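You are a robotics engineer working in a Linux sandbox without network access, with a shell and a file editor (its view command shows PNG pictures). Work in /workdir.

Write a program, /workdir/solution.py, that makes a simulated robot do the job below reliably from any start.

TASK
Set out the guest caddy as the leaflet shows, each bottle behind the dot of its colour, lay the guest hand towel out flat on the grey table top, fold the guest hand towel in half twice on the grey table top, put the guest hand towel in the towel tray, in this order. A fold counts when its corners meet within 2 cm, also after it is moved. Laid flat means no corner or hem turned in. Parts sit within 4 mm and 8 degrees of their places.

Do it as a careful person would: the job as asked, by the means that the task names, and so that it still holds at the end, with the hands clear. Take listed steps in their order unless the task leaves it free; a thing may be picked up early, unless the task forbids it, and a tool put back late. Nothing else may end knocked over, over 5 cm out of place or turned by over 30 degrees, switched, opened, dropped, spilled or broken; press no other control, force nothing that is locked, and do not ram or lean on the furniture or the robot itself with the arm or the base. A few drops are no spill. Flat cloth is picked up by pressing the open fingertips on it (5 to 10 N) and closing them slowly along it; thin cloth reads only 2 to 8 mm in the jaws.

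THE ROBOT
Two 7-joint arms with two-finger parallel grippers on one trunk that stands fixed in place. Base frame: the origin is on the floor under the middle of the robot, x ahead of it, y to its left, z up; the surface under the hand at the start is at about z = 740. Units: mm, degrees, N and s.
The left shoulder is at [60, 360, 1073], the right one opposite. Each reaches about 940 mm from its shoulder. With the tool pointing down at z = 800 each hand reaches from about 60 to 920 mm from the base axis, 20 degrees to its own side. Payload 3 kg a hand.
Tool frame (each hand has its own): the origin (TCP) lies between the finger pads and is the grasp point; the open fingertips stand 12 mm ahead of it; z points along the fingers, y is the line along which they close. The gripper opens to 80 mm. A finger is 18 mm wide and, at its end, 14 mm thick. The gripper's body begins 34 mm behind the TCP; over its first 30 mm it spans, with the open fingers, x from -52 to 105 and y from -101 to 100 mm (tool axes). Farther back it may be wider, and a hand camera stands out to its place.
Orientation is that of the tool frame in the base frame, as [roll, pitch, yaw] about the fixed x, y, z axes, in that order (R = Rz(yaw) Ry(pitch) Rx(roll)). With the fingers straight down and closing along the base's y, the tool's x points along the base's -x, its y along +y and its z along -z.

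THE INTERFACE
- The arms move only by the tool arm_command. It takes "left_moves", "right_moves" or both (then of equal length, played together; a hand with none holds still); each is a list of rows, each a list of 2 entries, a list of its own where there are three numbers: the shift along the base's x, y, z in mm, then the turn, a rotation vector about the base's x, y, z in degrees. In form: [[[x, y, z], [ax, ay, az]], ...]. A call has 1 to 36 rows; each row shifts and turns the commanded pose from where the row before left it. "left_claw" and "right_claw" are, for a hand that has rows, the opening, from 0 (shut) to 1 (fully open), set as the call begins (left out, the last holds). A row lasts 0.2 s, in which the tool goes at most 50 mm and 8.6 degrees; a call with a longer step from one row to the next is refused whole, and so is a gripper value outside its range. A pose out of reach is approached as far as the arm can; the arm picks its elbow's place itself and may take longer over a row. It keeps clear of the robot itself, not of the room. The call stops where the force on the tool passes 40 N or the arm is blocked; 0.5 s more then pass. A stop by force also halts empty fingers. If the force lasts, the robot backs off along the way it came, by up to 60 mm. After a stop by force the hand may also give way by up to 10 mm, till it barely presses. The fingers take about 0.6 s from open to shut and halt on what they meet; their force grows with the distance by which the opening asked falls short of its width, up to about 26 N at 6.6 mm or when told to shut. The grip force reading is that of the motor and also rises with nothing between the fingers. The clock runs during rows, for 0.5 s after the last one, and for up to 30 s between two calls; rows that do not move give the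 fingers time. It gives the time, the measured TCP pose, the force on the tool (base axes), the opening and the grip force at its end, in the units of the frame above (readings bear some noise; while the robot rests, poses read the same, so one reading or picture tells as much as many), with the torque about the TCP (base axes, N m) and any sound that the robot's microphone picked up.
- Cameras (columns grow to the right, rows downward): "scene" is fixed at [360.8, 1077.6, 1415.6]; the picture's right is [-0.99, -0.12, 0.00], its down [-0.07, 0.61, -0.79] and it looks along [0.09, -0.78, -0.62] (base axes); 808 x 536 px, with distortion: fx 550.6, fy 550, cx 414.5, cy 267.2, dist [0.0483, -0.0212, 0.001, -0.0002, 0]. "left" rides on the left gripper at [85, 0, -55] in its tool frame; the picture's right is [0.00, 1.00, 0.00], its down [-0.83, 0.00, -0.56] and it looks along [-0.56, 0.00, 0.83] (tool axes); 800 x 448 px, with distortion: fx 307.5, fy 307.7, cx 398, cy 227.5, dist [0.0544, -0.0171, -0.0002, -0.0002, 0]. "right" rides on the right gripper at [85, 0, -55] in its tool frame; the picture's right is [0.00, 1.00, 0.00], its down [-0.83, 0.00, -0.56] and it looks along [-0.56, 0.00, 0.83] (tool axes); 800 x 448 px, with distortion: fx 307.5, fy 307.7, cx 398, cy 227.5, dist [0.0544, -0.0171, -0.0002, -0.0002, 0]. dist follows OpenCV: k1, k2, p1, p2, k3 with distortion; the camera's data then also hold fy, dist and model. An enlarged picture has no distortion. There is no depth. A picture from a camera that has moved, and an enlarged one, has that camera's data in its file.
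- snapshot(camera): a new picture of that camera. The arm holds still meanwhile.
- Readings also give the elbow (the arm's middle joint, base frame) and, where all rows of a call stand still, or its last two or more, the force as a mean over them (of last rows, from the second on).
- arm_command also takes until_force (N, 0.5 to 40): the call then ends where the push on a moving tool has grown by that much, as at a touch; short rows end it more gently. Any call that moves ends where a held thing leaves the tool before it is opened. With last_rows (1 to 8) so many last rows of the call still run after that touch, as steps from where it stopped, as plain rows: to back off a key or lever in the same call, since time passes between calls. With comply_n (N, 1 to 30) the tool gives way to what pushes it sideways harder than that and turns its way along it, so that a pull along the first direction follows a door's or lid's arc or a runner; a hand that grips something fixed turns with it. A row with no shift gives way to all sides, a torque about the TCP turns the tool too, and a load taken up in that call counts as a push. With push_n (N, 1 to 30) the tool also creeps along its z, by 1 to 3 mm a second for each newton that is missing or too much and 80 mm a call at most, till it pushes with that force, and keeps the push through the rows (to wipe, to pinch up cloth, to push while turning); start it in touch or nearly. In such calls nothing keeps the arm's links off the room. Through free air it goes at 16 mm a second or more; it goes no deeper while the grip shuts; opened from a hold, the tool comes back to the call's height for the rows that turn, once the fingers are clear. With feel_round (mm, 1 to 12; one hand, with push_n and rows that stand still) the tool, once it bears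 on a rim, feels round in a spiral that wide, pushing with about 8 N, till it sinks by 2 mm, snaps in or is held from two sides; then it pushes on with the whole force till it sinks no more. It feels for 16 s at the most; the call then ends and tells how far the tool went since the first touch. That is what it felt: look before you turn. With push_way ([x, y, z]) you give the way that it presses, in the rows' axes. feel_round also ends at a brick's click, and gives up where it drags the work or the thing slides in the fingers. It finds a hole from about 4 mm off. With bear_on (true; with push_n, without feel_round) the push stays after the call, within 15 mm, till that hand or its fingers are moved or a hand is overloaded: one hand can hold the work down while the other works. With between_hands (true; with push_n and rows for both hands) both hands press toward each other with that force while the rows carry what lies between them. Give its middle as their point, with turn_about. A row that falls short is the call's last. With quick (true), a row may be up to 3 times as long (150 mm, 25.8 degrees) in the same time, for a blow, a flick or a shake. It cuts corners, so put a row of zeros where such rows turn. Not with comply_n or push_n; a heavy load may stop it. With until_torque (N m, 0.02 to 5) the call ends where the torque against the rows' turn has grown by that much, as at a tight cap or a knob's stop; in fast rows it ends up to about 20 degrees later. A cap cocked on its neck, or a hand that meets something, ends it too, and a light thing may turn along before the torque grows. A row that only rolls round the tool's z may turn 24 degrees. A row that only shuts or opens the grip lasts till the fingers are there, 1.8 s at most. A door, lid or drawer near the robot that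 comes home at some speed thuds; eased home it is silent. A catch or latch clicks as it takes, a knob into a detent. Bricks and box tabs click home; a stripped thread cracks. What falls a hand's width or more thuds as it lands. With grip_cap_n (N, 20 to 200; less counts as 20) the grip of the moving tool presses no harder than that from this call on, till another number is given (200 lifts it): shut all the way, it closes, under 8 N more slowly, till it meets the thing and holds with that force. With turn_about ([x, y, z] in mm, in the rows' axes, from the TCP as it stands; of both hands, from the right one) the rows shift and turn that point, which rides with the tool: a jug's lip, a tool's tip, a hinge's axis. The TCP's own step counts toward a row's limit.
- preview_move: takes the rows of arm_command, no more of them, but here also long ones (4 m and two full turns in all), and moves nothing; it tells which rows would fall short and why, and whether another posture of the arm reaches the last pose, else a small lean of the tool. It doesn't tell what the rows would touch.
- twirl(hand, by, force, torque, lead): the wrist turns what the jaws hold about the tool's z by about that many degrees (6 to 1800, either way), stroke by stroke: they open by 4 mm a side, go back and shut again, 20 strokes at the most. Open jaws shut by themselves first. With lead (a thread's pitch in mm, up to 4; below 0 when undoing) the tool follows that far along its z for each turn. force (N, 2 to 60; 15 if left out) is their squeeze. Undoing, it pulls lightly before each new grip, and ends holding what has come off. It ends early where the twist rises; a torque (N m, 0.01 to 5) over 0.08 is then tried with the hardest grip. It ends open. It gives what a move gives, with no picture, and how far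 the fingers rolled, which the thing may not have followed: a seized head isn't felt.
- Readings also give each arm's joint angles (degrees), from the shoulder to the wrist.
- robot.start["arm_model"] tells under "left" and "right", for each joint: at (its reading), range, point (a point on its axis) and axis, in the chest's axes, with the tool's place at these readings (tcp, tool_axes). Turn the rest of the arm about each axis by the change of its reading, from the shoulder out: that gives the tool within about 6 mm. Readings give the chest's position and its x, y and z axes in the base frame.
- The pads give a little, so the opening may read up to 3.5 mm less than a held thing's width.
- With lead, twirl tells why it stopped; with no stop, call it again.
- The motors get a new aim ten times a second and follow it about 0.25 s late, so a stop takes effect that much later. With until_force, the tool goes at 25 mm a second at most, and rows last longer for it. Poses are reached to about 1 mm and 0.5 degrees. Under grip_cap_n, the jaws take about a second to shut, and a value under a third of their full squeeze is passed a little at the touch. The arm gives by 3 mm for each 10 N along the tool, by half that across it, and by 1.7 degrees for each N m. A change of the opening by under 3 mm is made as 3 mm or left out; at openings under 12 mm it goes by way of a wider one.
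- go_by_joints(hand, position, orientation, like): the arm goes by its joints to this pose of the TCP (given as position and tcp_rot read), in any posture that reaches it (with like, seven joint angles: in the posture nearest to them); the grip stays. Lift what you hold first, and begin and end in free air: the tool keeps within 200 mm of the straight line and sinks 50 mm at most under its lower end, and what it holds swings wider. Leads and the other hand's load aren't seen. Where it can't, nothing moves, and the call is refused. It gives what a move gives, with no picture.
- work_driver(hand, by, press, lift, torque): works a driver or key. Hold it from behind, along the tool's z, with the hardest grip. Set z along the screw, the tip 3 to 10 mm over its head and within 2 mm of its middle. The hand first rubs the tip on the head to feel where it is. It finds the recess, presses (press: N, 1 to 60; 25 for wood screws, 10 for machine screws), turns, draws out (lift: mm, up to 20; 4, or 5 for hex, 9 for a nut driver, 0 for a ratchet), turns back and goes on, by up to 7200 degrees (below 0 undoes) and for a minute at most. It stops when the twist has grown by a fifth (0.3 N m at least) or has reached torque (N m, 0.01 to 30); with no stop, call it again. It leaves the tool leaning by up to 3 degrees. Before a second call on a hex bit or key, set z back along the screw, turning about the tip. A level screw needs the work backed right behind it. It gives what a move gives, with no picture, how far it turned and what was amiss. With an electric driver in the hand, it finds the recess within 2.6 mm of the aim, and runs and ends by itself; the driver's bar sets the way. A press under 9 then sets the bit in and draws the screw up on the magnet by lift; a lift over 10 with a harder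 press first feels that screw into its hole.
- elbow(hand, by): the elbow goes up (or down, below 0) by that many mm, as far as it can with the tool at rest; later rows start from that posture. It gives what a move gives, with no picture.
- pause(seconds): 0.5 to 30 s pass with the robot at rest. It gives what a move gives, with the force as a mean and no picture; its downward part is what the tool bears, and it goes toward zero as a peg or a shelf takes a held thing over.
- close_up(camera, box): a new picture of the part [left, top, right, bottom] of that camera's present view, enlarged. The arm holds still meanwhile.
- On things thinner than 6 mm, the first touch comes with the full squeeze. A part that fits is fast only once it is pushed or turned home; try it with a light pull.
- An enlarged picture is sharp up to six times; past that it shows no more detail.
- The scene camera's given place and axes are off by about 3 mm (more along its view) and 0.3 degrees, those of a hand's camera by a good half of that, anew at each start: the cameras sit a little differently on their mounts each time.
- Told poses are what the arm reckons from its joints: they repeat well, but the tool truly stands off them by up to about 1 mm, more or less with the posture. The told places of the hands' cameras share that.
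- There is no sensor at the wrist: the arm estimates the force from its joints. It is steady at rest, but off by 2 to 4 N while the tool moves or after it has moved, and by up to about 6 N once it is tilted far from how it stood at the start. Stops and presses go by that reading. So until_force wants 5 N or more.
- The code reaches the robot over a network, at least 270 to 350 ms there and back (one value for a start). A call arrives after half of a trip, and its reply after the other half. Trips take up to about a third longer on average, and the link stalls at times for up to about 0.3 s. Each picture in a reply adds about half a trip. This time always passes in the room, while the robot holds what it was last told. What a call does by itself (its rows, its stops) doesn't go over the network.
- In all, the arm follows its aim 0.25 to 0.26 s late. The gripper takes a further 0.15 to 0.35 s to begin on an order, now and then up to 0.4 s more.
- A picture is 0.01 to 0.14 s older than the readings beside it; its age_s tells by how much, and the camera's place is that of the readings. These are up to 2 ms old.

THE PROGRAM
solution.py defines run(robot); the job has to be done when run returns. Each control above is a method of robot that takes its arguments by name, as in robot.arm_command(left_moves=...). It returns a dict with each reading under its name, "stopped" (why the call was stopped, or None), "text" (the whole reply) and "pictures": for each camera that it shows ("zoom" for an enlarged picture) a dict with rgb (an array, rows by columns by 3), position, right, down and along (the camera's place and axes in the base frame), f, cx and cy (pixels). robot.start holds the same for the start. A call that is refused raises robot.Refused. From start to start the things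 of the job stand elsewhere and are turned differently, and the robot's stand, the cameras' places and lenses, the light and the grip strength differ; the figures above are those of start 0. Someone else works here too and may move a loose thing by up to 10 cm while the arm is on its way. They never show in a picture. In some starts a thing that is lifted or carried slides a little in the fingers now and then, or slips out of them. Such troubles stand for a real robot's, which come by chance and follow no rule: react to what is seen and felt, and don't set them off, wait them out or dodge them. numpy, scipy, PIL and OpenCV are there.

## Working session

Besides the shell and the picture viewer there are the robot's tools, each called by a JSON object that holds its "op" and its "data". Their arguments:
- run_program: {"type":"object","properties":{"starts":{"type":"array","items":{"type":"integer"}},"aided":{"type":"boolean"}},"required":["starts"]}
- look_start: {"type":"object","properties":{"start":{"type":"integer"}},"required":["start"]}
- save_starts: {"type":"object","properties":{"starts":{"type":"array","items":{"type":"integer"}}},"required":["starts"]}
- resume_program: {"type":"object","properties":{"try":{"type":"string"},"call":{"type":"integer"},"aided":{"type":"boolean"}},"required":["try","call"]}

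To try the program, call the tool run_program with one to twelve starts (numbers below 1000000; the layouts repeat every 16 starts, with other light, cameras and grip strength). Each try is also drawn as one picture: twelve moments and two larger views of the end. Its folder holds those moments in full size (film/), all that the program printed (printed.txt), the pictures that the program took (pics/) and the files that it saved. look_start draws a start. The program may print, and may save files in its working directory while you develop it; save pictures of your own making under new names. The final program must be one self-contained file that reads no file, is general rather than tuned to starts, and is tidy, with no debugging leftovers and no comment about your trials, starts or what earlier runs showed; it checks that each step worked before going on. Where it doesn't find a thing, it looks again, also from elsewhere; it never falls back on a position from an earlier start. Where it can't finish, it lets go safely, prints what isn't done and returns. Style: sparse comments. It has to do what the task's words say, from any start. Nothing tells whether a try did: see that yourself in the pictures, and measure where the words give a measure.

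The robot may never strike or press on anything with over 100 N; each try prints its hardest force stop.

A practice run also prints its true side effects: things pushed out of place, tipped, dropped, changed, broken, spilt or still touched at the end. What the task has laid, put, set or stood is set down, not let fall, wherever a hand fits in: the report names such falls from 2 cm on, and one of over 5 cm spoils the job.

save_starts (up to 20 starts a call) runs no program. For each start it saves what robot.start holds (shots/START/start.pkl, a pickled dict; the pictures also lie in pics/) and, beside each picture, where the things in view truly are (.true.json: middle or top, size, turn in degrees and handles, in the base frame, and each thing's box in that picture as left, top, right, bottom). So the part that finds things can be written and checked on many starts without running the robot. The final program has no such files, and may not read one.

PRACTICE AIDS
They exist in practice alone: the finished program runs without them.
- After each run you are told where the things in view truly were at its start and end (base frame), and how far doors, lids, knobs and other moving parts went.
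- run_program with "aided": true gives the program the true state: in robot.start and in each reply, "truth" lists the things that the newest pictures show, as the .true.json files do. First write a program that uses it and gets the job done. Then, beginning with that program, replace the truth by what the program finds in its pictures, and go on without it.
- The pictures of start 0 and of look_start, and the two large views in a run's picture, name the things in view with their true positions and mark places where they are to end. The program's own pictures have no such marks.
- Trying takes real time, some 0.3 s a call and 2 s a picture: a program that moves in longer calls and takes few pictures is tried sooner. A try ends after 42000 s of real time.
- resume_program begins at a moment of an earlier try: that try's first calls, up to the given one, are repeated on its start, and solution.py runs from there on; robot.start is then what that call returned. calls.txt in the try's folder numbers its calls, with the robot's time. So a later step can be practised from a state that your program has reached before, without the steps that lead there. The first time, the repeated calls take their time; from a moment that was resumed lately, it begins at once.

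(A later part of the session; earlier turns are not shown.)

View /workdir/dev/a.png

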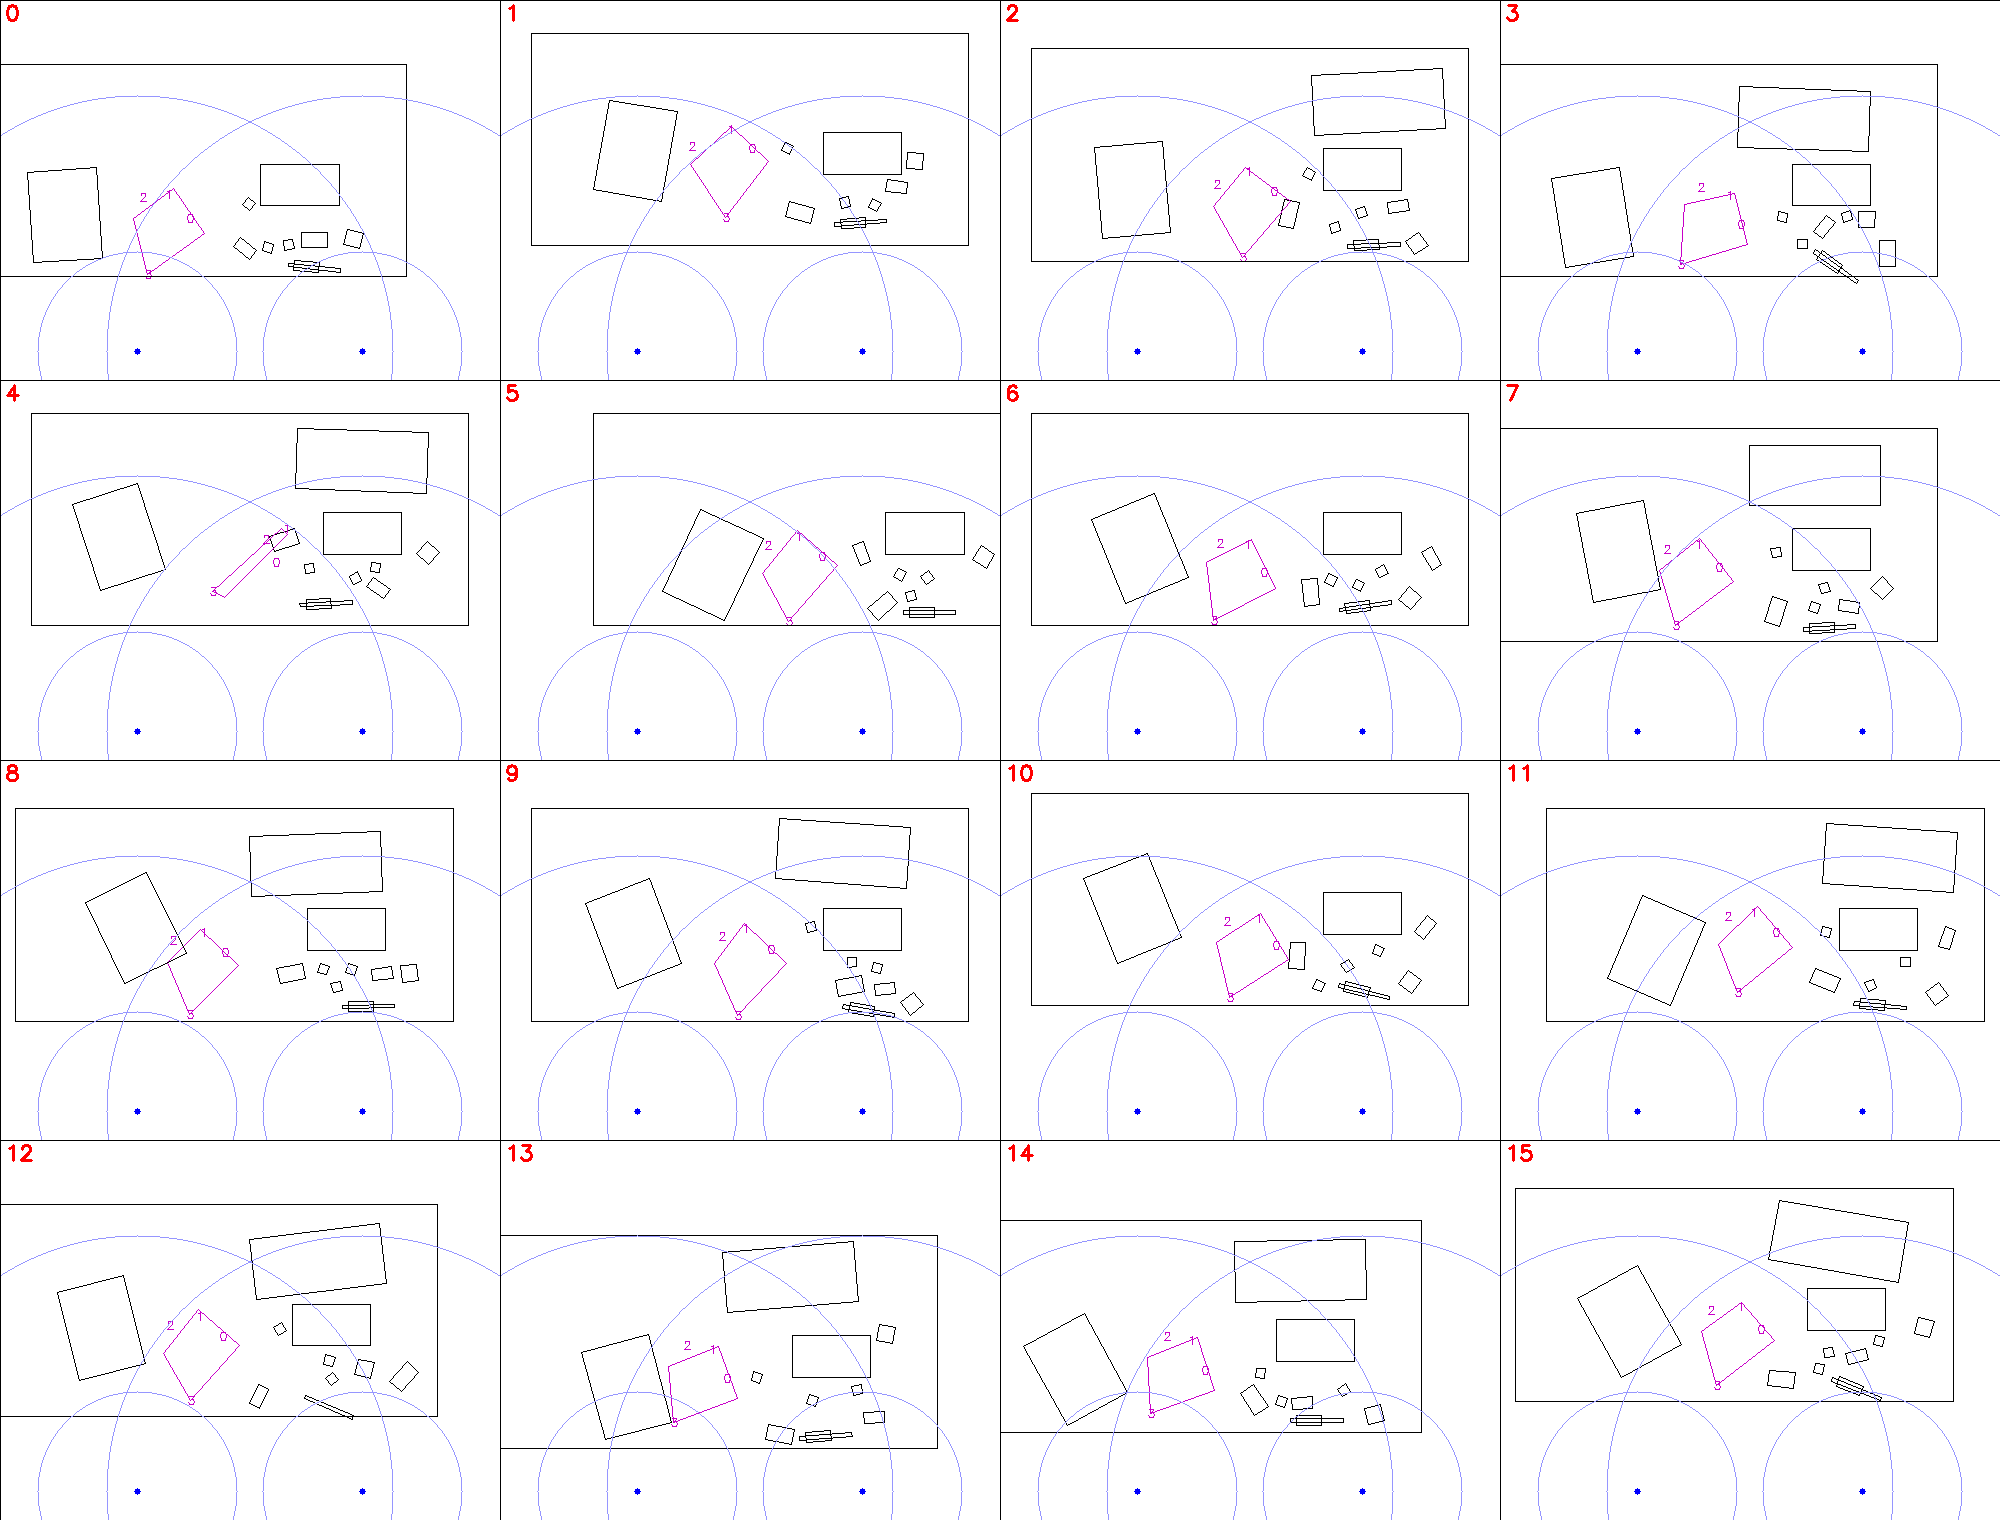

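```bash
cd /workdir; cat > dev/lib2.py <<'EOF'
import math, time, pickle, random
import numpy as np
import cv2
from scipy.spatial.transform import Rotation as Rot
A=lambda *v: np.array(v[0] if len(v)==1 else v,float)
CAMP=A(85,0,-55)
Z=[[0,0,0],[0,0,0]]
FLIP=np.diag([-1.,1,-1])
BOTH=('left','right')
def tilt(l): return Rot.from_rotvec([l[1],-l[0],0],degrees=True).as_matrix()
def frame(p): return tilt(p[4:6])@Rot.from_euler('z',p[3],degrees=True).as_matrix()@FLIP
def wrap(a,mid=0,span=360): return (a-mid+span/2)%span-span/2+mid
def unit(v): return v/max(np.linalg.norm(v),1e-9)
def heading(v): return math.degrees(math.atan2(v[1],v[0]))
def dirv(a): return A(math.cos(math.radians(a)),math.sin(math.radians(a)))
def P(xy,z,yaw=0,lean=(0,0)): return A(xy[0],xy[1],z,yaw,*lean)
def up(p,dz): return p+A(0,0,dz,0,0,0)
def shift(p,v): return p+np.r_[v,np.zeros(6-len(v))]
def tipat(xy,z,yaw=0,lean=(0,0)):
    p=P(xy,z,yaw,lean); p[:3]-=12*frame(p)[:,2]; return p
def campose(xy,z,yaw=0,pitch=34):
    p=P(xy,z,yaw,-pitch*dirv(yaw)); p[:3]-=frame(p)@CAMP; return p
SH={'left':A(60,360,1073),'right':A(60,-360,1073)}
def stretch(h,p):
    z=frame(p)[:,2]; d=SH[h]-(p[:3]-207*z); a=d@z
    return math.hypot(a,math.sqrt(d@d-a*a)-88)
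def goodyaw(h,xy,yaw,span=360):
    az=heading(A(xy[:2])-SH[h][:2]); return wrap(yaw,az+(45 if h=='right' else -45),span)
def reach(h,xy,z,yaw,way=None,lean=(0,0),lo=235,hi=680):
    if way is None: way=unit(A(xy[:2])-SH[h][:2])
    for a in sorted(range(-45,75,3),key=abs):
        p=tipat(xy,z,yaw,A(lean)+a*way)
        if lo<stretch(h,p)<hi: return p
    print('UNREACHABLE',h,xy,z); return tipat(xy,z,yaw,lean)
STD={'stopped','text','t','truth','pictures','chest position','chest axes'}
class Bot:
    def __init__(s,robot):
        s.r=robot; s.last=robot.start; s.yaw={'left':0,'right':0}; s.truth=robot.start.get('truth'); s.t0=time.time()
    def pose(s,h):
        R=Rot.from_euler('xyz',s.last[h+'_tcp_rot'],degrees=True).as_matrix(); z=R[:,2]
        l=unit(z[:2])*math.degrees(math.atan2(math.hypot(*z[:2]),-z[2])); M=tilt(l).T@R@FLIP
        return np.r_[s.last[h+'_position'],wrap(heading(M[:,0]),s.yaw[h]),l]
    def cmd(s,**k):
        s.last=l=s.r.arm_command(**k)
        if l['stopped']: print('  STOP',l['t'],l['stopped'][:150])
        for a in l:
            if a not in STD and not a.startswith(('left_','right_')) and 'joints allow' not in a: print('  NOTE',l['t'],a,l[a])
        return l
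    def rows(s,ways,step=45,turn=8,n=1):
        cur={h:s.pose(h) for h in ways}; out={h:[] for h in ways}; yaws={h:[] for h in ways}
        for i in range(len(next(iter(ways.values())))):
            m=n
            for h in ways:
                d=ways[h][i]-cur[h]; m=max(m,math.ceil(np.linalg.norm(d[:3])/step),math.ceil((abs(d[3])+math.hypot(*d[4:]))/turn))
            for h in ways:
                q=np.linspace(cur[h],ways[h][i],m+1)
                for a,b in zip(q,q[1:]):
                    out[h].append([(b-a)[:3].tolist(),Rot.from_matrix(frame(b)@frame(a).T).as_rotvec(degrees=True).tolist()]); yaws[h].append(b[3])
                cur[h]=ways[h][i]
        return out,yaws
    def go(s,ways,step=45,turn=8,claw=None,n=1,**k):
        ways={h:(w if isinstance(w,list) else [w]) for h,w in ways.items()}
        rows,yaws=s.rows(ways,step,turn,n); N=len(next(iter(rows.values())))
        for i in range(0,N,36):
            a={h+'_moves':r[i:i+36] for h,r in rows.items()}
            if claw is not None: a.update({h+'_claw':claw/80 for h in ways})
            s.cmd(**a,**k)
            for h in ways: s.yaw[h]=yaws[h][i:i+36][-1]
            if s.last['stopped']: break
        err=max(np.linalg.norm(s.pose(h)[:3]-w[-1][:3]) for h,w in ways.items())
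        if err>8 and not k: print('  SHORT',s.last['t'],round(err),{h:(s.pose(h).round(),w[-1].round(),s.last[h+'_joint angles']) for h,w in ways.items()})
        return err<8
    def move(s,h,*w,**k): return s.go({h:list(w)},**k)
    def preview(s,ways):
        ways={h:(w if isinstance(w,list) else [w]) for h,w in ways.items()}
        rows,_=s.rows(ways,step=400,turn=45)
        return s.r.preview_move(**{h+'_moves':r for h,r in rows.items()})['text']
    def still(s,hs,n=1,gap=None,**k):
        if isinstance(hs,str): hs=[hs]
        a={}
        for h in hs:
            a[h+'_moves']=[Z]*n
            if gap is not None: a[h+'_claw']=gap/80
        return s.cmd(**a,**k)
    def snap(s,c):
        r=s.r.snapshot(camera=c); s.truth=r.get('truth'); return r['pictures'][c]
    def zoom(s,c,box):
        r=s.r.close_up(camera=c,box=[int(v) for v in box]); s.truth=r.get('truth'); return r['pictures']['zoom']
    def thing(s,name,src=None):
        for t in (src or s.truth or []):
            if t['name']==name and 'centre' in t: return t
    def show(s,h,tag=''):
        l=s.last; print(tag,h,l['t'],s.pose(h).round(1).tolist(),'F',l[h+'_contact_force'],'gap',l[h+'_finger_gap'],l[h+'_grip_force'])
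    def tw(s,tag):
        t=s.thing('guest hand towel'); print(tag,round(time.time()-s.t0),s.last['t'],t and (np.int32(t['own_corners']).tolist(),t['lies_open'],t['top_z'])); return t
def layout(robot):
    t=[t for t in robot.start['truth'] if t['name']=='guest hand towel'][0]['centre']
    return int(np.argmin([np.hypot(t[0]-x,t[1]-y) for x,y in [(465,258),(665,56),(534,-11),(467,102),(595,-6),(586,-165),(559,25),(560,168),(535,144),(541,-4),(576,-14),(600,-21),(524,149),(417,142),(445,213),(552,33)]]))
def print(*a):
    with open('log.txt','a') as f: f.write(' '.join(map(str,a))+'\n')
np.set_printoptions(suppress=True,precision=1,linewidth=200)
EOF
cat > dev/e6.py <<'EOF'
SG={'left':1,'right':-1}
def pinch(b,pts,gap=80,inset=18,force=10,z0=751):
    ps={}
    for h,(c,bis) in pts.items():
        ps[h]=reach(h,A(c[:2])+dirv(bis)*inset,z0,goodyaw(h,c,bis),dirv(bis))
    hs=list(pts)
    b.go({h:[up(p,50),up(p,8),p] for h,p in ps.items()},claw=gap)
    b.still(hs,2,push_n=force); z=[b.pose(h)[2].round(1) for h in hs]
    b.still(hs,7,gap=0,push_n=force,grip_cap_n=20)
    g=[b.last[h+'_finger_gap'] for h in hs]
    print('PINCH',hs,inset,'z',z,[b.pose(h).round() for h in hs],'->',g,[b.last[h+'_grip_force'] for h in hs])
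    return min(g)>1,ps
def bisect(C,i): return heading(unit(C[i-1]-C[i])+unit(C[(i+1)%4]-C[i]))
def run(robot):
    L=layout(robot); random.seed()
    b=Bot(robot); tab=[t for t in robot.start['truth'] if t['name']=='grey table top'][0]['top']
    tray=b.thing('towel tray')
    t=b.tw('start'); m=A(t['centre'][:2]); C=A(t['own_corners'])[:,:2]
    yc={9:20,6:15,11:-25,1:60,0:200,7:115,10:40}[L]; x0=max(tab[0]-340+45,340)
    look=campose((x0+100,yc),1170,0,22)
    b.go({'left':P((420,480),1050),'right':P((500,-100),950)})
    ok,p=pinch(b,{'right':(C[3],heading(m-C[3]))},40,20,6); p=p['right']
    q=P((x0+50,yc-135),760,45)
    b.move('right',up(p,60),(p+q)/2+A(40,0,110,0,0,0),up(q,50)+A(25,25,0,0,0,0),q,step=30)
    b.move('left',P((x0+120,yc+170),950,-45))
    for k in range(3):
        b.snap('left'); t=b.tw('dragged'); C=A(t['own_corners'])[:,:2]; hem=heading(C[2]-C[3])
        ok,p=pinch(b,{'left':(C[2],hem-135)})
        if ok: break
        b.move('left',up(p['left'],100),claw=80)
    else: return
    def pair(x,z,w,yaw): return {h:reach(h,(x,yc+SG[h]*w),z,-SG[h]*yaw,A(1,0)) for h in BOTH}
    def path(*ps): return {h:[p[h] for p in ps] for h in ps[0]}
    b.go({h:up(b.pose(h),60) for h in SH})
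    trav=random.choice([410,440]); xs=x0+trav; w=128; print('travel',trav,'x0',x0)
    b.go(path(pair(x0+200,1020,115,55),pair(xs-60,1150,w,55),pair(xs,1150,w,55)),step=35); b.still(BOTH,4)
    b.snap('scene'); b.tw('up'); b.show('left'); b.show('right')
    b.go(path(pair(xs-10,1120,w,55),pair(xs-70,1085,w,55),pair(x0+180,920,w,50),pair(x0+45,785,w,45),pair(x0+12,748,w,45)),step=25)
    b.still(BOTH,3,gap=50)
    b.go({h:up(b.pose(h),100) for h in SH})
    def view(tag):
        b.go({'left':[up(b.pose('left'),50),look],'right':[up(b.pose('right'),50),P((450,yc-330),1000,45)]},claw=80); b.snap('left'); return b.tw(tag)
    t=view('laid')
    if t['lies_open']<.9: return
    C=A(t['own_corners'])[:,:2]; ins=random.choice([14,20])
    b.go({h:reach(h,C[i],850,-45*SG[h]) for h,i in (('left',2),('right',3))})
    ok,ps=pinch(b,{'left':(C[2],bisect(C,2)),'right':(C[3],bisect(C,3))},inset=ins)
    if not ok: return
    V={h:random.choice([(0,0),(90,0),(90,0),(45,0),(-45,40),(130,0),(90,-20)]) for h in BOTH}
    u=unit(C[0]+C[1]-C[2]-C[3]); v=A(-u[1],u[0]); mid=(C[2]+C[3])/2; ya=heading(u); w=150-ins*.7-4
    def at(s,z,f,mid=mid):
        return {h:reach(h,mid+u*s+v*w*SG[h],z,ya-SG[h]*(45+f*V[h][0]),u,-u*f*V[h][1]) for h in BOTH}
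    b.go(path(at(20,800,0),at(40,930,.2),at(70,1020,.4)),step=30)
    b.go(path(at(130,950,.7)),step=25)
    b.snap('scene'); t=b.tw('half'); C=A(t['own_corners'])[:,:2]
    far=(C[0]+C[1])/2; u=unit(A((C[1]-C[0])[1],-(C[1]-C[0])[0])); v=A(-u[1],u[0]); ya=heading(u)
    zr=random.choice([754,764]); og=random.choice([30,80])
    b.go(path(at(-70,830,1,far),at(-ins*.7,zr,1,far)),step=25); b.go(at(-ins*.7,zr,1,far))
    print('FOLD1',V,'ins',ins,'zr',zr,'open',og,'far',far,u); b.show('left'); b.show('right')
    b.still(BOTH,3,gap=og)
    b.go({h:up(b.pose(h),100) for h in SH},step=25)
    look=campose(far-u*150,1080,0,28)
    t=view('fold1'); C=A(t['own_corners'])[:,:2]
    print('ERR1 left',V['left'],ins,zr,og,A((C[2]-C[1])@u,(C[2]-C[1])@v),'right',V['right'],A((C[3]-C[0])@u,-(C[3]-C[0])@v))
    if max(np.linalg.norm(C[2]-C[1]),np.linalg.norm(C[3]-C[0]))>30: return
    pic=b.snap('left'); rgb=pic['rgb'].astype(int); ys,xs_=np.nonzero((rgb[...,2]-rgb[...,1]>15)&(rgb[...,0]-rgb[...,1]>6))
    r=((xs_-pic['cx'])[:,None]*A(pic['right'])+(ys-pic['cy'])[:,None]*A(pic['down']))/pic['f']+A(pic['along']); W=(A(pic['position'])+r*((750-pic['position'][2])/r[:,2:]))[:,:2]
    far=C.mean(0); dep=-np.percentile((W-far)@u,1); print('depth',dep)
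    sg=random.choice([1,-1]); hf,hn=('left','right') if yc>-10 else ('right','left')
    cf=(C[1]+C[2])/2 if sg>0 else (C[0]+C[3])/2; ct=C.sum(0)/2-cf; d=unit(ct-cf); ins=22
    print('FOLD2 side',sg,'far hand',hf)
    pts={hf:(cf,heading(d-u)),hn:(cf-u*dep,heading(d+u))}
    ps={h:reach(h,c+dirv(bis)*ins,751,goodyaw(h,c,bis,180 if 0 else 360),dirv(bis),-15*dirv(bis)*-1) for h,(c,bis) in pts.items()}
    print(b.preview({h:[up(p,100),p] for h,p in ps.items()}))
    b.go({h:[up(p,100),up(p,15),p] for h,p in ps.items()},claw=80)
    b.still(BOTH,2,push_n=10); b.still(BOTH,7,gap=0,push_n=10,grip_cap_n=20); b.show('left'); b.show('right')
    dy=random.choice([0,90,90]); Ld=np.linalg.norm(ct-cf)
    def at2(s,z,f):
        o={}
        for h,(c,bis) in pts.items():
            k=1 if h==hn else -1; turn=wrap(heading(-d+k*u)-bis)
            o[h]=reach(h,c+d*s+k*u*(ins*.7+4),z,ps[h][3]+f*turn*dy/90,u,k*u*15)
        return o
    ways=path(at2(25,800,0),at2(Ld/2,880,.5),at2(Ld-60,820,1),at2(Ld-ins*.7,768,1)); print('dy',dy,b.preview(ways))
    b.go(ways,step=25); b.show('left'); b.show('right')
    b.still(BOTH,3,gap=50)
    b.go({h:up(b.pose(h),100) for h in SH},step=25)
    t=view('fold2')
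EOF
cat dev/lib2.py dev/e6.py > solution.py; python -c "import solution"
```

```text
(no output)
```

{"op": "run_program", "data": {"starts": [9,25,41,6,22,38,54,11,27,7,23,10], "aided": true}}

```text
start 9: the program ran to its end; ended at 74 s after 32 calls; force stops 1, the hardest at 40 N; side effects: none; picture: runs/010_start9/film.png
truly, at the start (base frame, mm): guest shampoo bottle middle [537.0, -326.0, 786.0], turned -88.0 degrees; guest conditioner bottle middle [518.0, -406.0, 786.0], turned -104.0 degrees; guest lotion bottle middle [649.0, -196.0, 786.0], turned -76.0 degrees; guest beaker middle [404.0, -519.0, 783.0], turned -141.0 degrees; guest soap dish middle [461.0, -320.0, 748.0], turned -79.0 degrees; guest soap middle [451.0, -432.0, 751.0], turned -84.0 degrees; guest toothbrush middle [380.0, -380.0, 761.0], turned -10.0 degrees; guest hand towel middle [541.0, -4.0, 762.0], its own corners [[577.0, -67.0, 743.0], [646.0, 13.0, 743.0], [619.0, 90.0, 743.0], [368.0, 39.0, 750.0]], 31% lying open; grey table top top [688.0, 0.0, 740.0], turned -90.0 degrees; towel tray top [629.0, 373.0, 746.0], turned -69.0 degrees; guest caddy middle [642.0, -360.0, 757.0], turned -90.0 degrees; toothbrush rest middle [386.0, -357.0, 749.0], turned -100.0 degrees; towel tray middle [629.0, 373.0, 757.0], turned -69.0 degrees; caddy leaflet middle [885.0, -298.0, 873.0], turned -94.0 degrees
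truly, at the end (base frame, mm): guest shampoo bottle middle [537.0, -326.0, 786.0], turned -88.0 degrees; guest conditioner bottle middle [518.0, -406.0, 786.0], turned -104.0 degrees; guest lotion bottle middle [648.0, -200.0, 786.0], turned -77.0 degrees; guest beaker middle [404.0, -519.0, 783.0], turned -141.0 degrees; guest soap dish middle [461.0, -320.0, 748.0], turned -79.0 degrees; guest soap middle [451.0, -432.0, 751.0], turned -84.0 degrees; guest toothbrush middle [380.0, -380.0, 761.0], turned -10.0 degrees; guest hand towel middle [573.0, 41.0, 749.0], its own corners [[631.0, -101.0, 743.0], [610.0, 192.0, 743.0], [585.0, 181.0, 754.0], [601.0, -109.0, 754.0]], 42% lying open; grey table top top [688.0, 0.0, 740.0], turned -90.0 degrees; towel tray top [629.0, 373.0, 746.0], turned -69.0 degrees; toothbrush rest middle [386.0, -357.0, 749.0], turned -100.0 degrees; guest caddy middle [642.0, -360.0, 757.0], turned -90.0 degrees; towel tray middle [629.0, 373.0, 757.0], turned -69.0 degrees

start 25: the program ran to its end; ended at 111 s after 42 calls; force stops 0; side effects: none; picture: runs/010_start25/film.png
truly, at the start (base frame, mm): guest shampoo bottle middle [537.0, -326.0, 786.0], turned -88.0 degrees; guest conditioner bottle middle [518.0, -406.0, 786.0], turned -104.0 degrees; guest lotion bottle middle [649.0, -196.0, 786.0], turned -76.0 degrees; guest beaker middle [404.0, -519.0, 783.0], turned -141.0 degrees; guest soap dish middle [461.0, -320.0, 748.0], turned -79.0 degrees; guest soap middle [451.0, -432.0, 751.0], turned -84.0 degrees; guest toothbrush middle [380.0, -380.0, 761.0], turned -10.0 degrees; guest hand towel middle [541.0, -4.0, 762.0], its own corners [[577.0, -67.0, 743.0], [646.0, 13.0, 743.0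], [619.0, 90.0, 743.0], [368.0, 39.0, 750.0]], 31% lying open; grey table top top [688.0, 0.0, 740.0], turned -90.0 degrees; towel tray top [629.0, 373.0, 746.0], turned -69.0 degrees; toothbrush rest middle [386.0, -357.0, 749.0], turned -100.0 degrees; guest caddy middle [642.0, -360.0, 757.0], turned -90.0 degrees; towel tray middle [629.0, 373.0, 757.0], turned -69.0 degrees
truly, at the end (base frame, mm): guest shampoo bottle middle [537.0, -326.0, 786.0], turned -88.0 degrees; guest conditioner bottle middle [518.0, -406.0, 786.0], turned -104.0 degrees; guest lotion bottle middle [649.0, -196.0, 786.0], turned -76.0 degrees; guest beaker middle [404.0, -519.0, 783.0], turned -141.0 degrees; guest soap dish middle [461.0, -320.0, 748.0], turned -79.0 degrees; guest soap middle [451.0, -432.0, 751.0], turned -84.0 degrees; guest toothbrush middle [380.0, -380.0, 761.0], turned -10.0 degrees; guest hand towel middle [563.0, 39.0, 749.0], its own corners [[639.0, -106.0, 743.0], [632.0, 185.0, 743.0], [635.0, 179.0, 760.0], [674.0, -89.0, 743.0]], 44% lying open; grey table top top [688.0, 0.0, 740.0], turned -90.0 degrees; towel tray top [629.0, 373.0, 746.0], turned -69.0 degrees; toothbrush rest middle [386.0, -357.0, 749.0], turned -100.0 degrees; guest caddy middle [642.0, -360.0, 757.0], turned -90.0 degrees; towel tray middle [629.0, 373.0, 757.0], turned -69.0 degrees

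start 41: the program ran to its end; ended at 60 s after 23 calls; force stops 0; side effects: wj towel is still touched; picture: runs/010_start41/film.png
truly, at the start (base frame, mm): guest shampoo bottle middle [537.0, -326.0, 786.0], turned -88.0 degrees; guest conditioner bottle middle [518.0, -406.0, 786.0], turned -104.0 degrees; guest lotion bottle middle [649.0, -196.0, 786.0], turned -76.0 degrees; guest beaker middle [404.0, -519.0, 783.0], turned -141.0 degrees; guest soap dish middle [461.0, -320.0, 748.0], turned -79.0 degrees; guest soap middle [451.0, -432.0, 751.0], turned -84.0 degrees; guest toothbrush middle [380.0, -380.0, 761.0], turned -10.0 degrees; guest hand towel middle [541.0, -4.0, 762.0], its own corners [[577.0, -67.0, 743.0], [646.0, 13.0, 743.0], [619.0, 90.0, 743.0], [368.0, 39.0, 750.0]], 31% lying open; grey table top top [688.0, 0.0, 740.0], turned -90.0 degrees; towel tray top [629.0, 373.0, 746.0], turned -69.0 degrees; toothbrush rest middle [386.0, -357.0, 749.0], turned -100.0 degrees; guest caddy middle [642.0, -360.0, 757.0], turned -90.0 degrees; towel tray middle [629.0, 373.0, 757.0], turned -69.0 degrees
truly, at the end (base frame, mm): guest shampoo bottle middle [537.0, -326.0, 786.0], turned -88.0 degrees; guest conditioner bottle middle [518.0, -406.0, 786.0], turned -104.0 degrees; guest lotion bottle middle [649.0, -196.0, 786.0], turned -76.0 degrees; guest beaker middle [404.0, -519.0, 783.0], turned -141.0 degrees; guest soap dish middle [461.0, -320.0, 748.0], turned -79.0 degrees; guest soap middle [451.0, -432.0, 751.0], turned -84.0 degrees; guest toothbrush middle [380.0, -380.0, 761.0], turned -10.0 degrees; guest hand towel middle [586.0, 21.0, 744.0], its own corners [[791.0, -119.0, 743.0], [779.0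, 174.0, 743.0], [380.0, 157.0, 742.0], [386.0, -126.0, 741.0]], 94% lying open; grey table top top [688.0, 0.0, 740.0], turned -90.0 degrees; towel tray top [629.0, 373.0, 746.0], turned -69.0 degrees; toothbrush rest middle [386.0, -357.0, 749.0], turned -100.0 degrees; towel tray middle [629.0, 373.0, 757.0], turned -69.0 degrees; guest caddy middle [642.0, -360.0, 757.0], turned -90.0 degrees

start 6: the program ran to its end; ended at 79 s after 32 calls; force stops 0; side effects: none; picture: runs/010_start6/film.png
truly, at the start (base frame, mm): guest shampoo bottle middle [527.0, -347.0, 786.0], turned -116.0 degrees; guest conditioner bottle middle [572.0, -422.0, 786.0], turned -62.0 degrees; guest lotion bottle middle [544.0, -259.0, 786.0], turned -116.0 degrees; guest beaker middle [485.0, -512.0, 783.0], turned -132.0 degrees; guest soap dish middle [505.0, -194.0, 748.0], turned -174.0 degrees; guest soap middle [613.0, -581.0, 751.0], turned -149.0 degrees; guest toothbrush middle [460.0, -369.0, 761.0], turned 8.0 degrees; guest hand towel middle [559.0, 25.0, 762.0], its own corners [[569.0, -43.0, 743.0], [658.0, 7.0, 743.0], [660.0, 98.0, 743.0], [413.0, 118.0, 752.0]], 30% lying open; grey table top top [738.0, 0.0, 740.0], turned -90.0 degrees; towel tray top [644.0, 352.0, 746.0], turned -68.0 degrees; toothbrush rest middle [458.0, -345.0, 749.0], turned -82.0 degrees; guest caddy middle [692.0, -360.0, 757.0], turned -90.0 degrees; towel tray middle [644.0, 352.0, 757.0], turned -68.0 degrees
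truly, at the end (base frame, mm): guest shampoo bottle middle [527.0, -347.0, 786.0], turned -116.0 degrees; guest conditioner bottle middle [572.0, -422.0, 786.0], turned -62.0 degrees; guest lotion bottle middle [544.0, -259.0, 786.0], turned -116.0 degrees; guest beaker middle [485.0, -512.0, 783.0], turned -132.0 degrees; guest soap dish middle [505.0, -194.0, 748.0], turned -174.0 degrees; guest soap middle [613.0, -581.0, 751.0], turned -149.0 degrees; guest toothbrush middle [460.0, -369.0, 761.0], turned 8.0 degrees; guest hand towel middle [627.0, -26.0, 748.0], its own corners [[690.0, -174.0, 743.0], [708.0, 99.0, 743.0], [770.0, 68.0, 751.0], [711.0, -166.0, 772.0]], 50% lying open; grey table top top [738.0, 0.0, 740.0], turned -90.0 degrees; towel tray top [644.0, 352.0, 746.0], turned -68.0 degrees; toothbrush rest middle [458.0, -345.0, 749.0], turned -82.0 degrees; guest caddy middle [692.0, -360.0, 757.0], turned -90.0 degrees

start 22: the program ran to its end; ended at 67 s after 23 calls; force stops 0; side effects: wj towel is still touched; picture: runs/010_start22/film.png
truly, at the start (base frame, mm): guest shampoo bottle middle [527.0, -347.0, 786.0], turned -116.0 degrees; guest conditioner bottle middle [572.0, -422.0, 786.0], turned -62.0 degrees; guest lotion bottle middle [544.0, -259.0, 786.0], turned -116.0 degrees; guest beaker middle [485.0, -512.0, 783.0], turned -132.0 degrees; guest soap dish middle [505.0, -194.0, 748.0], turned -174.0 degrees; guest soap middle [613.0, -581.0, 751.0], turned -149.0 degrees; guest toothbrush middle [460.0, -369.0, 761.0], turned 8.0 degrees; guest hand towel middle [559.0, 25.0, 762.0], its own corners [[569.0, -43.0, 743.0], [658.0, 7.0, 743.0], [660.0, 98.0, 743.0], [413.0, 118.0, 752.0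]], 30% lying open; grey table top top [738.0, 0.0, 740.0], turned -90.0 degrees; towel tray top [644.0, 352.0, 746.0], turned -68.0 degrees; toothbrush rest middle [458.0, -345.0, 749.0], turned -82.0 degrees; guest caddy middle [692.0, -360.0, 757.0], turned -90.0 degrees; towel tray middle [644.0, 352.0, 757.0], turned -68.0 degrees; caddy leaflet middle [907.0, -366.0, 873.0], turned -98.0 degrees
truly, at the end (base frame, mm): guest shampoo bottle middle [527.0, -347.0, 786.0], turned -116.0 degrees; guest conditioner bottle middle [572.0, -422.0, 786.0], turned -62.0 degrees; guest lotion bottle middle [544.0, -259.0, 786.0], turned -116.0 degrees; guest beaker middle [485.0, -512.0, 783.0], turned -132.0 degrees; guest soap dish middle [505.0, -194.0, 748.0], turned -174.0 degrees; guest toothbrush middle [460.0, -369.0, 761.0], turned 8.0 degrees; guest hand towel middle [641.0, 22.0, 743.0], its own corners [[846.0, -125.0, 744.0], [841.0, 172.0, 743.0], [429.0, 158.0, 742.0], [443.0, -121.0, 759.0]], 94% lying open; grey table top top [738.0, 0.0, 740.0], turned -90.0 degrees; towel tray top [644.0, 352.0, 746.0], turned -68.0 degrees; toothbrush rest middle [458.0, -345.0, 749.0], turned -82.0 degrees; towel tray middle [644.0, 352.0, 757.0], turned -68.0 degrees; guest caddy middle [692.0, -360.0, 757.0], turned -90.0 degrees

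start 38: the program ran to its end; ended at 92 s after 32 calls; force stops 0; side effects: none; picture: runs/010_start38/film.png
truly, at the start (base frame, mm): guest shampoo bottle middle [527.0, -348.0, 786.0], turned -116.0 degrees; guest conditioner bottle middle [572.0, -422.0, 786.0], turned -62.0 degrees; guest lotion bottle middle [544.0, -259.0, 786.0], turned -116.0 degrees; guest beaker middle [485.0, -512.0, 783.0], turned -132.0 degrees; guest soap dish middle [505.0, -194.0, 748.0], turned -174.0 degrees; guest soap middle [613.0, -581.0, 751.0], turned -149.0 degrees; guest toothbrush middle [459.0, -369.0, 761.0], turned 8.0 degrees; guest hand towel middle [559.0, 25.0, 762.0], its own corners [[569.0, -44.0, 743.0], [658.0, 7.0, 743.0], [660.0, 98.0, 743.0], [413.0, 118.0, 752.0]], 30% lying open; grey table top top [738.0, 0.0, 740.0], turned -90.0 degrees; towel tray top [644.0, 351.0, 746.0], turned -68.0 degrees; toothbrush rest middle [457.0, -345.0, 749.0], turned -82.0 degrees; towel tray middle [644.0, 351.0, 757.0], turned -68.0 degrees; guest caddy middle [692.0, -360.0, 757.0], turned -90.0 degrees
truly, at the end (base frame, mm): guest shampoo bottle middle [527.0, -348.0, 786.0], turned -116.0 degrees; guest conditioner bottle middle [572.0, -422.0, 786.0], turned -62.0 degrees; guest lotion bottle middle [544.0, -259.0, 786.0], turned -116.0 degrees; guest beaker middle [485.0, -512.0, 783.0], turned -132.0 degrees; guest soap dish middle [505.0, -194.0, 748.0], turned -174.0 degrees; guest soap middle [613.0, -581.0, 751.0], turned -149.0 degrees; guest toothbrush middle [459.0, -369.0, 761.0], turned 8.0 degrees; guest hand towel middle [626.0, 40.0, 748.0], its own corners [[719.0, -81.0, 743.0], [651.0, 191.0, 743.0],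 [569.0, 163.0, 757.0], [697.0, -99.0, 753.0]], 42% lying open; grey table top top [738.0, 0.0, 740.0], turned -90.0 degrees; towel tray top [644.0, 351.0, 746.0], turned -68.0 degrees; toothbrush rest middle [457.0, -345.0, 749.0], turned -82.0 degrees; guest caddy middle [692.0, -360.0, 757.0], turned -90.0 degrees; towel tray middle [644.0, 351.0, 757.0], turned -68.0 degrees

start 54: the program ran to its end; ended at 83 s after 32 calls; force stops 0; side effects: none; picture: runs/010_start54/film.png
truly, at the start (base frame, mm): guest shampoo bottle middle [527.0, -348.0, 786.0], turned -116.0 degrees; guest conditioner bottle middle [572.0, -422.0, 786.0], turned -62.0 degrees; guest lotion bottle middle [544.0, -259.0, 786.0], turned -116.0 degrees; guest beaker middle [485.0, -512.0, 783.0], turned -132.0 degrees; guest soap dish middle [505.0, -194.0, 748.0], turned -174.0 degrees; guest soap middle [613.0, -581.0, 751.0], turned -149.0 degrees; guest toothbrush middle [459.0, -369.0, 761.0], turned 8.0 degrees; guest hand towel middle [559.0, 25.0, 762.0], its own corners [[569.0, -44.0, 743.0], [658.0, 7.0, 743.0], [660.0, 98.0, 743.0], [413.0, 118.0, 752.0]], 30% lying open; grey table top top [738.0, 0.0, 740.0], turned -90.0 degrees; towel tray top [644.0, 351.0, 746.0], turned -68.0 degrees; guest caddy middle [692.0, -360.0, 757.0], turned -90.0 degrees; towel tray middle [644.0, 351.0, 757.0], turned -68.0 degrees; toothbrush rest middle [457.0, -345.0, 749.0], turned -82.0 degrees; caddy leaflet middle [907.0, -366.0, 873.0], turned -98.0 degrees
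truly, at the end (base frame, mm): guest shampoo bottle middle [527.0, -348.0, 786.0], turned -116.0 degrees; guest conditioner bottle middle [572.0, -422.0, 786.0], turned -62.0 degrees; guest lotion bottle middle [544.0, -259.0, 786.0], turned -116.0 degrees; guest beaker middle [485.0, -512.0, 783.0], turned -132.0 degrees; guest soap dish middle [505.0, -194.0, 748.0], turned -174.0 degrees; guest soap middle [613.0, -581.0, 751.0], turned -149.0 degrees; guest toothbrush middle [459.0, -369.0, 761.0], turned 8.0 degrees; guest hand towel middle [620.0, 35.0, 749.0], its own corners [[690.0, -104.0, 743.0], [658.0, 187.0, 743.0], [743.0, 156.0, 746.0], [703.0, -112.0, 768.0]], 47% lying open; grey table top top [738.0, 0.0, 740.0], turned -90.0 degrees; towel tray top [644.0, 351.0, 746.0], turned -68.0 degrees; toothbrush rest middle [457.0, -345.0, 749.0], turned -82.0 degrees; guest caddy middle [692.0, -360.0, 757.0], turned -90.0 degrees; towel tray middle [644.0, 351.0, 757.0], turned -68.0 degrees

start 11: the program ran to its end; ended at 78 s after 32 calls; force stops 1, the hardest at 40 N; side effects: none; picture: runs/010_start11/film.png
truly, at the start (base frame, mm): guest shampoo bottle middle [463.0, -386.0, 786.0], turned -68.0 degrees; guest conditioner bottle middle [537.0, -498.0, 786.0], turned 90.0 degrees; guest lotion bottle middle [633.0, -244.0, 786.0], turned -102.0 degrees; guest beaker middle [435.0, -598.0, 783.0], turned -54.0 degrees; guest soap dish middle [478.0, -240.0, 748.0], turned -113.0 degrees; guest soap middle [613.0, -631.0, 751.0], turned 162.0 degrees; guest toothbrush middle [398.0, -417.0, 761.0], turned -5.0 degrees; guest hand towel middle [600.0, -21.0, 762.0], its own corners [[631.0, -82.0, 743.0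], [697.0, -12.0, 743.0], [682.0, 71.0, 743.0], [441.0, 39.0, 752.0]], 29% lying open; grey table top top [688.0, -50.0, 740.0], turned -90.0 degrees; towel tray top [575.0, 299.0, 746.0], turned -113.0 degrees; guest caddy middle [642.0, -410.0, 757.0], turned -90.0 degrees; toothbrush rest middle [401.0, -393.0, 749.0], turned -95.0 degrees; towel tray middle [575.0, 299.0, 757.0], turned -113.0 degrees; caddy leaflet middle [870.0, -447.0, 873.0], turned -94.0 degrees
truly, at the end (base frame, mm): guest shampoo bottle middle [463.0, -386.0, 786.0], turned -68.0 degrees; guest conditioner bottle middle [537.0, -498.0, 786.0], turned 90.0 degrees; guest lotion bottle middle [633.0, -244.0, 786.0], turned -102.0 degrees; guest beaker middle [435.0, -598.0, 783.0], turned -54.0 degrees; guest soap dish middle [478.0, -240.0, 748.0], turned -113.0 degrees; guest soap middle [613.0, -631.0, 751.0], turned 162.0 degrees; guest toothbrush middle [398.0, -417.0, 761.0], turned -5.0 degrees; guest hand towel middle [582.0, -24.0, 747.0], its own corners [[645.0, -175.0, 743.0], [653.0, 119.0, 743.0], [651.0, 116.0, 762.0], [612.0, -166.0, 761.0]], 48% lying open; grey table top top [688.0, -50.0, 740.0], turned -90.0 degrees; towel tray top [575.0, 299.0, 746.0], turned -113.0 degrees; toothbrush rest middle [401.0, -393.0, 749.0], turned -95.0 degrees; guest caddy middle [642.0, -410.0, 757.0], turned -90.0 degrees; towel tray middle [575.0, 299.0, 757.0], turned -113.0 degrees

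start 27: the program ran to its end; ended at 78 s after 32 calls; force stops 1, the hardest at 42 N; side effects: none; picture: runs/010_start27/film.png
truly, at the start (base frame, mm): guest shampoo bottle middle [463.0, -386.0, 786.0], turned -68.0 degrees; guest conditioner bottle middle [537.0, -498.0, 786.0], turned 90.0 degrees; guest lotion bottle middle [633.0, -244.0, 786.0], turned -102.0 degrees; guest beaker middle [435.0, -598.0, 783.0], turned -54.0 degrees; guest soap dish middle [478.0, -240.0, 748.0], turned -113.0 degrees; guest soap middle [613.0, -631.0, 751.0], turned 162.0 degrees; guest toothbrush middle [398.0, -417.0, 761.0], turned -5.0 degrees; guest hand towel middle [600.0, -21.0, 762.0], its own corners [[631.0, -82.0, 743.0], [697.0, -12.0, 743.0], [682.0, 71.0, 743.0], [441.0, 39.0, 752.0]], 29% lying open; grey table top top [688.0, -50.0, 740.0], turned -90.0 degrees; towel tray top [575.0, 299.0, 746.0], turned -113.0 degrees; towel tray middle [575.0, 299.0, 757.0], turned -113.0 degrees; toothbrush rest middle [401.0, -393.0, 749.0], turned -95.0 degrees; guest caddy middle [642.0, -410.0, 757.0], turned -90.0 degrees
truly, at the end (base frame, mm): guest shampoo bottle middle [463.0, -386.0, 786.0], turned -68.0 degrees; guest conditioner bottle middle [537.0, -498.0, 786.0], turned 90.0 degrees; guest lotion bottle middle [633.0, -244.0, 786.0], turned -102.0 degrees; guest beaker middle [435.0, -598.0, 783.0], turned -54.0 degrees; guest soap dish middle [478.0, -240.0, 748.0], turned -113.0 degrees; guest soap middle [613.0, -631.0, 751.0], turned 162.0 degrees; guest toothbrush middle [398.0, -417.0, 761.0], turned -5.0 degrees; guest hand towel middle [570.0, -12.0, 748.0], its own corners [[638.0, -161.0, 743.0],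 [637.0, 134.0, 743.0], [647.0, 138.0, 758.0], [583.0, -146.0, 755.0]], 45% lying open; grey table top top [688.0, -50.0, 740.0], turned -90.0 degrees; towel tray top [575.0, 299.0, 746.0], turned -113.0 degrees; toothbrush rest middle [401.0, -393.0, 749.0], turned -95.0 degrees; guest caddy middle [642.0, -410.0, 757.0], turned -90.0 degrees; towel tray middle [575.0, 299.0, 757.0], turned -113.0 degrees

start 7: the program ran to its end; ended at 60 s after 23 calls; force stops 1, the hardest at 43 N; side effects: wj towel is still touched; picture: runs/010_start7/film.png
truly, at the start (base frame, mm): guest shampoo bottle middle [518.0, -238.0, 786.0], turned -74.0 degrees; guest conditioner bottle middle [457.0, -206.0, 786.0], turned -107.0 degrees; guest lotion bottle middle [632.0, -84.0, 786.0], turned -81.0 degrees; guest beaker middle [518.0, -423.0, 783.0], turned -135.0 degrees; guest soap dish middle [443.0, -83.0, 748.0], turned -19.0 degrees; guest soap middle [459.0, -317.0, 751.0], turned -97.0 degrees; guest toothbrush middle [390.0, -254.0, 761.0], turned 3.0 degrees; guest hand towel middle [560.0, 168.0, 761.0], its own corners [[583.0, 101.0, 743.0], [658.0, 166.0, 743.0], [643.0, 267.0, 743.0], [399.0, 240.0, 750.0]], 31% lying open; grey table top top [688.0, 100.0, 740.0], turned -90.0 degrees; towel tray top [634.0, 421.0, 746.0], turned -79.0 degrees; toothbrush rest middle [390.0, -230.0, 749.0], turned -87.0 degrees; guest caddy middle [642.0, -260.0, 757.0], turned -90.0 degrees; towel tray middle [634.0, 421.0, 757.0], turned -79.0 degrees; caddy leaflet middle [878.0, -207.0, 873.0], turned -90.0 degrees
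truly, at the end (base frame, mm): guest shampoo bottle middle [518.0, -238.0, 786.0], turned -74.0 degrees; guest conditioner bottle middle [457.0, -206.0, 786.0], turned -107.0 degrees; guest lotion bottle middle [632.0, -84.0, 786.0], turned -81.0 degrees; guest beaker middle [518.0, -423.0, 783.0], turned -135.0 degrees; guest soap dish middle [420.0, -57.0, 748.0], turned -19.0 degrees; guest soap middle [459.0, -317.0, 751.0], turned -97.0 degrees; guest toothbrush middle [390.0, -254.0, 761.0], turned 3.0 degrees; guest hand towel middle [592.0, 125.0, 744.0], its own corners [[733.0, -13.0, 743.0], [795.0, 273.0, 743.0], [394.0, 258.0, 745.0], [386.0, -17.0, 750.0]], 92% lying open; grey table top top [688.0, 100.0, 740.0], turned -90.0 degrees; towel tray top [634.0, 421.0, 746.0], turned -79.0 degrees; toothbrush rest middle [390.0, -230.0, 749.0], turned -87.0 degrees; towel tray middle [634.0, 421.0, 757.0], turned -79.0 degrees; guest caddy middle [642.0, -260.0, 757.0], turned -90.0 degrees

start 23: the program ran to its end; ended at 60 s after 23 calls; force stops 0; side effects: wj dish is still touched; wj towel is still touched; picture: runs/010_start23/film.png
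truly, at the start (base frame, mm): guest shampoo bottle middle [517.0, -238.0, 786.0], turned -74.0 degrees; guest conditioner bottle middle [457.0, -206.0, 786.0], turned -107.0 degrees; guest lotion bottle middle [632.0, -84.0, 786.0], turned -81.0 degrees; guest beaker middle [518.0, -423.0, 783.0], turned -135.0 degrees; guest soap dish middle [443.0, -84.0, 748.0], turned -19.0 degrees; guest soap middle [459.0, -317.0, 751.0], turned -97.0 degrees; guest toothbrush middle [390.0, -254.0, 761.0], turned 3.0 degrees; guest hand towel middle [560.0, 168.0, 761.0], its own corners [[583.0, 101.0, 743.0], [658.0, 165.0, 743.0], [643.0, 267.0, 743.0], [400.0, 240.0, 750.0]], 31% lying open; grey table top top [688.0, 100.0, 740.0], turned -90.0 degrees; towel tray top [634.0, 421.0, 746.0], turned -79.0 degrees; guest caddy middle [642.0, -260.0, 757.0], turned -90.0 degrees; caddy leaflet middle [878.0, -207.0, 873.0], turned -90.0 degrees; toothbrush rest middle [390.0, -230.0, 749.0], turned -87.0 degrees; towel tray middle [634.0, 421.0, 757.0], turned -79.0 degrees
truly, at the end (base frame, mm): guest shampoo bottle middle [517.0, -238.0, 786.0], turned -74.0 degrees; guest conditioner bottle middle [457.0, -206.0, 786.0], turned -107.0 degrees; guest lotion bottle middle [632.0, -84.0, 786.0], turned -81.0 degrees; guest beaker middle [518.0, -423.0, 783.0], turned -135.0 degrees; guest soap dish middle [415.0, -53.0, 748.0], turned -19.0 degrees; guest soap middle [459.0, -317.0, 751.0], turned -97.0 degrees; guest toothbrush middle [390.0, -254.0, 761.0], turned 3.0 degrees; guest hand towel middle [586.0, 114.0, 744.0], its own corners [[722.0, -22.0, 743.0], [791.0, 258.0, 743.0], [388.0, 255.0, 757.0], [371.0, -11.0, 756.0]], 92% lying open; grey table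 top top [688.0, 100.0, 740.0], turned -90.0 degrees; towel tray top [634.0, 421.0, 746.0], turned -79.0 degrees; toothbrush rest middle [390.0, -230.0, 749.0], turned -87.0 degrees; towel tray middle [634.0, 421.0, 757.0], turned -79.0 degrees; guest caddy middle [642.0, -260.0, 757.0], turned -90.0 degrees

start 10: the program ran to its end; ended at 50 s after 19 calls; force stops 0; side effects: none; picture: runs/010_start10/film.png
truly, at the start (base frame, mm): guest shampoo bottle middle [525.0, -312.0, 786.0], turned -56.0 degrees; guest conditioner bottle middle [574.0, -410.0, 786.0], turned -112.0 degrees; guest lotion bottle middle [462.0, -221.0, 786.0], turned 67.0 degrees; guest beaker middle [473.0, -513.0, 783.0], turned -128.0 degrees; guest soap dish middle [558.0, -151.0, 748.0], turned 177.0 degrees; guest soap middle [648.0, -562.0, 751.0], turned -40.0 degrees; guest toothbrush middle [443.0, -365.0, 761.0], turned -14.0 degrees; guest hand towel middle [576.0, -14.0, 762.0], its own corners [[592.0, -81.0, 743.0], [677.0, -26.0, 743.0], [666.0, 76.0, 743.0], [423.0, 66.0, 747.0]], 29% lying open; grey table top top [738.0, 0.0, 740.0], turned -90.0 degrees; towel tray top [710.0, 375.0, 746.0], turned -68.0 degrees; toothbrush rest middle [450.0, -342.0, 749.0], turned -104.0 degrees; guest caddy middle [692.0, -360.0, 757.0], turned -90.0 degrees; towel tray middle [710.0, 375.0, 757.0], turned -68.0 degrees
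truly, at the end (base frame, mm): guest shampoo bottle middle [525.0, -312.0, 786.0], turned -56.0 degrees; guest conditioner bottle middle [574.0, -410.0, 786.0], turned -112.0 degrees; guest lotion bottle middle [462.0, -221.0, 786.0], turned 67.0 degrees; guest beaker middle [473.0, -513.0, 783.0], turned -128.0 degrees; guest soap dish middle [558.0, -151.0, 748.0], turned 177.0 degrees; guest soap middle [648.0, -562.0, 751.0], turned -40.0 degrees; guest toothbrush middle [443.0, -365.0, 761.0], turned -14.0 degrees; guest hand towel middle [690.0, -86.0, 755.0], its own corners [[739.0, -62.0, 743.0], [778.0, -30.0, 743.0], [717.0, -147.0, 760.0], [438.0, -91.0, 751.0]], 38% lying open; grey table top top [738.0, 0.0, 740.0], turned -90.0 degrees; towel tray top [710.0, 375.0, 746.0], turned -68.0 degrees; toothbrush rest middle [450.0, -342.0, 749.0], turned -104.0 degrees; guest caddy middle [692.0, -360.0, 757.0], turned -90.0 degrees
```

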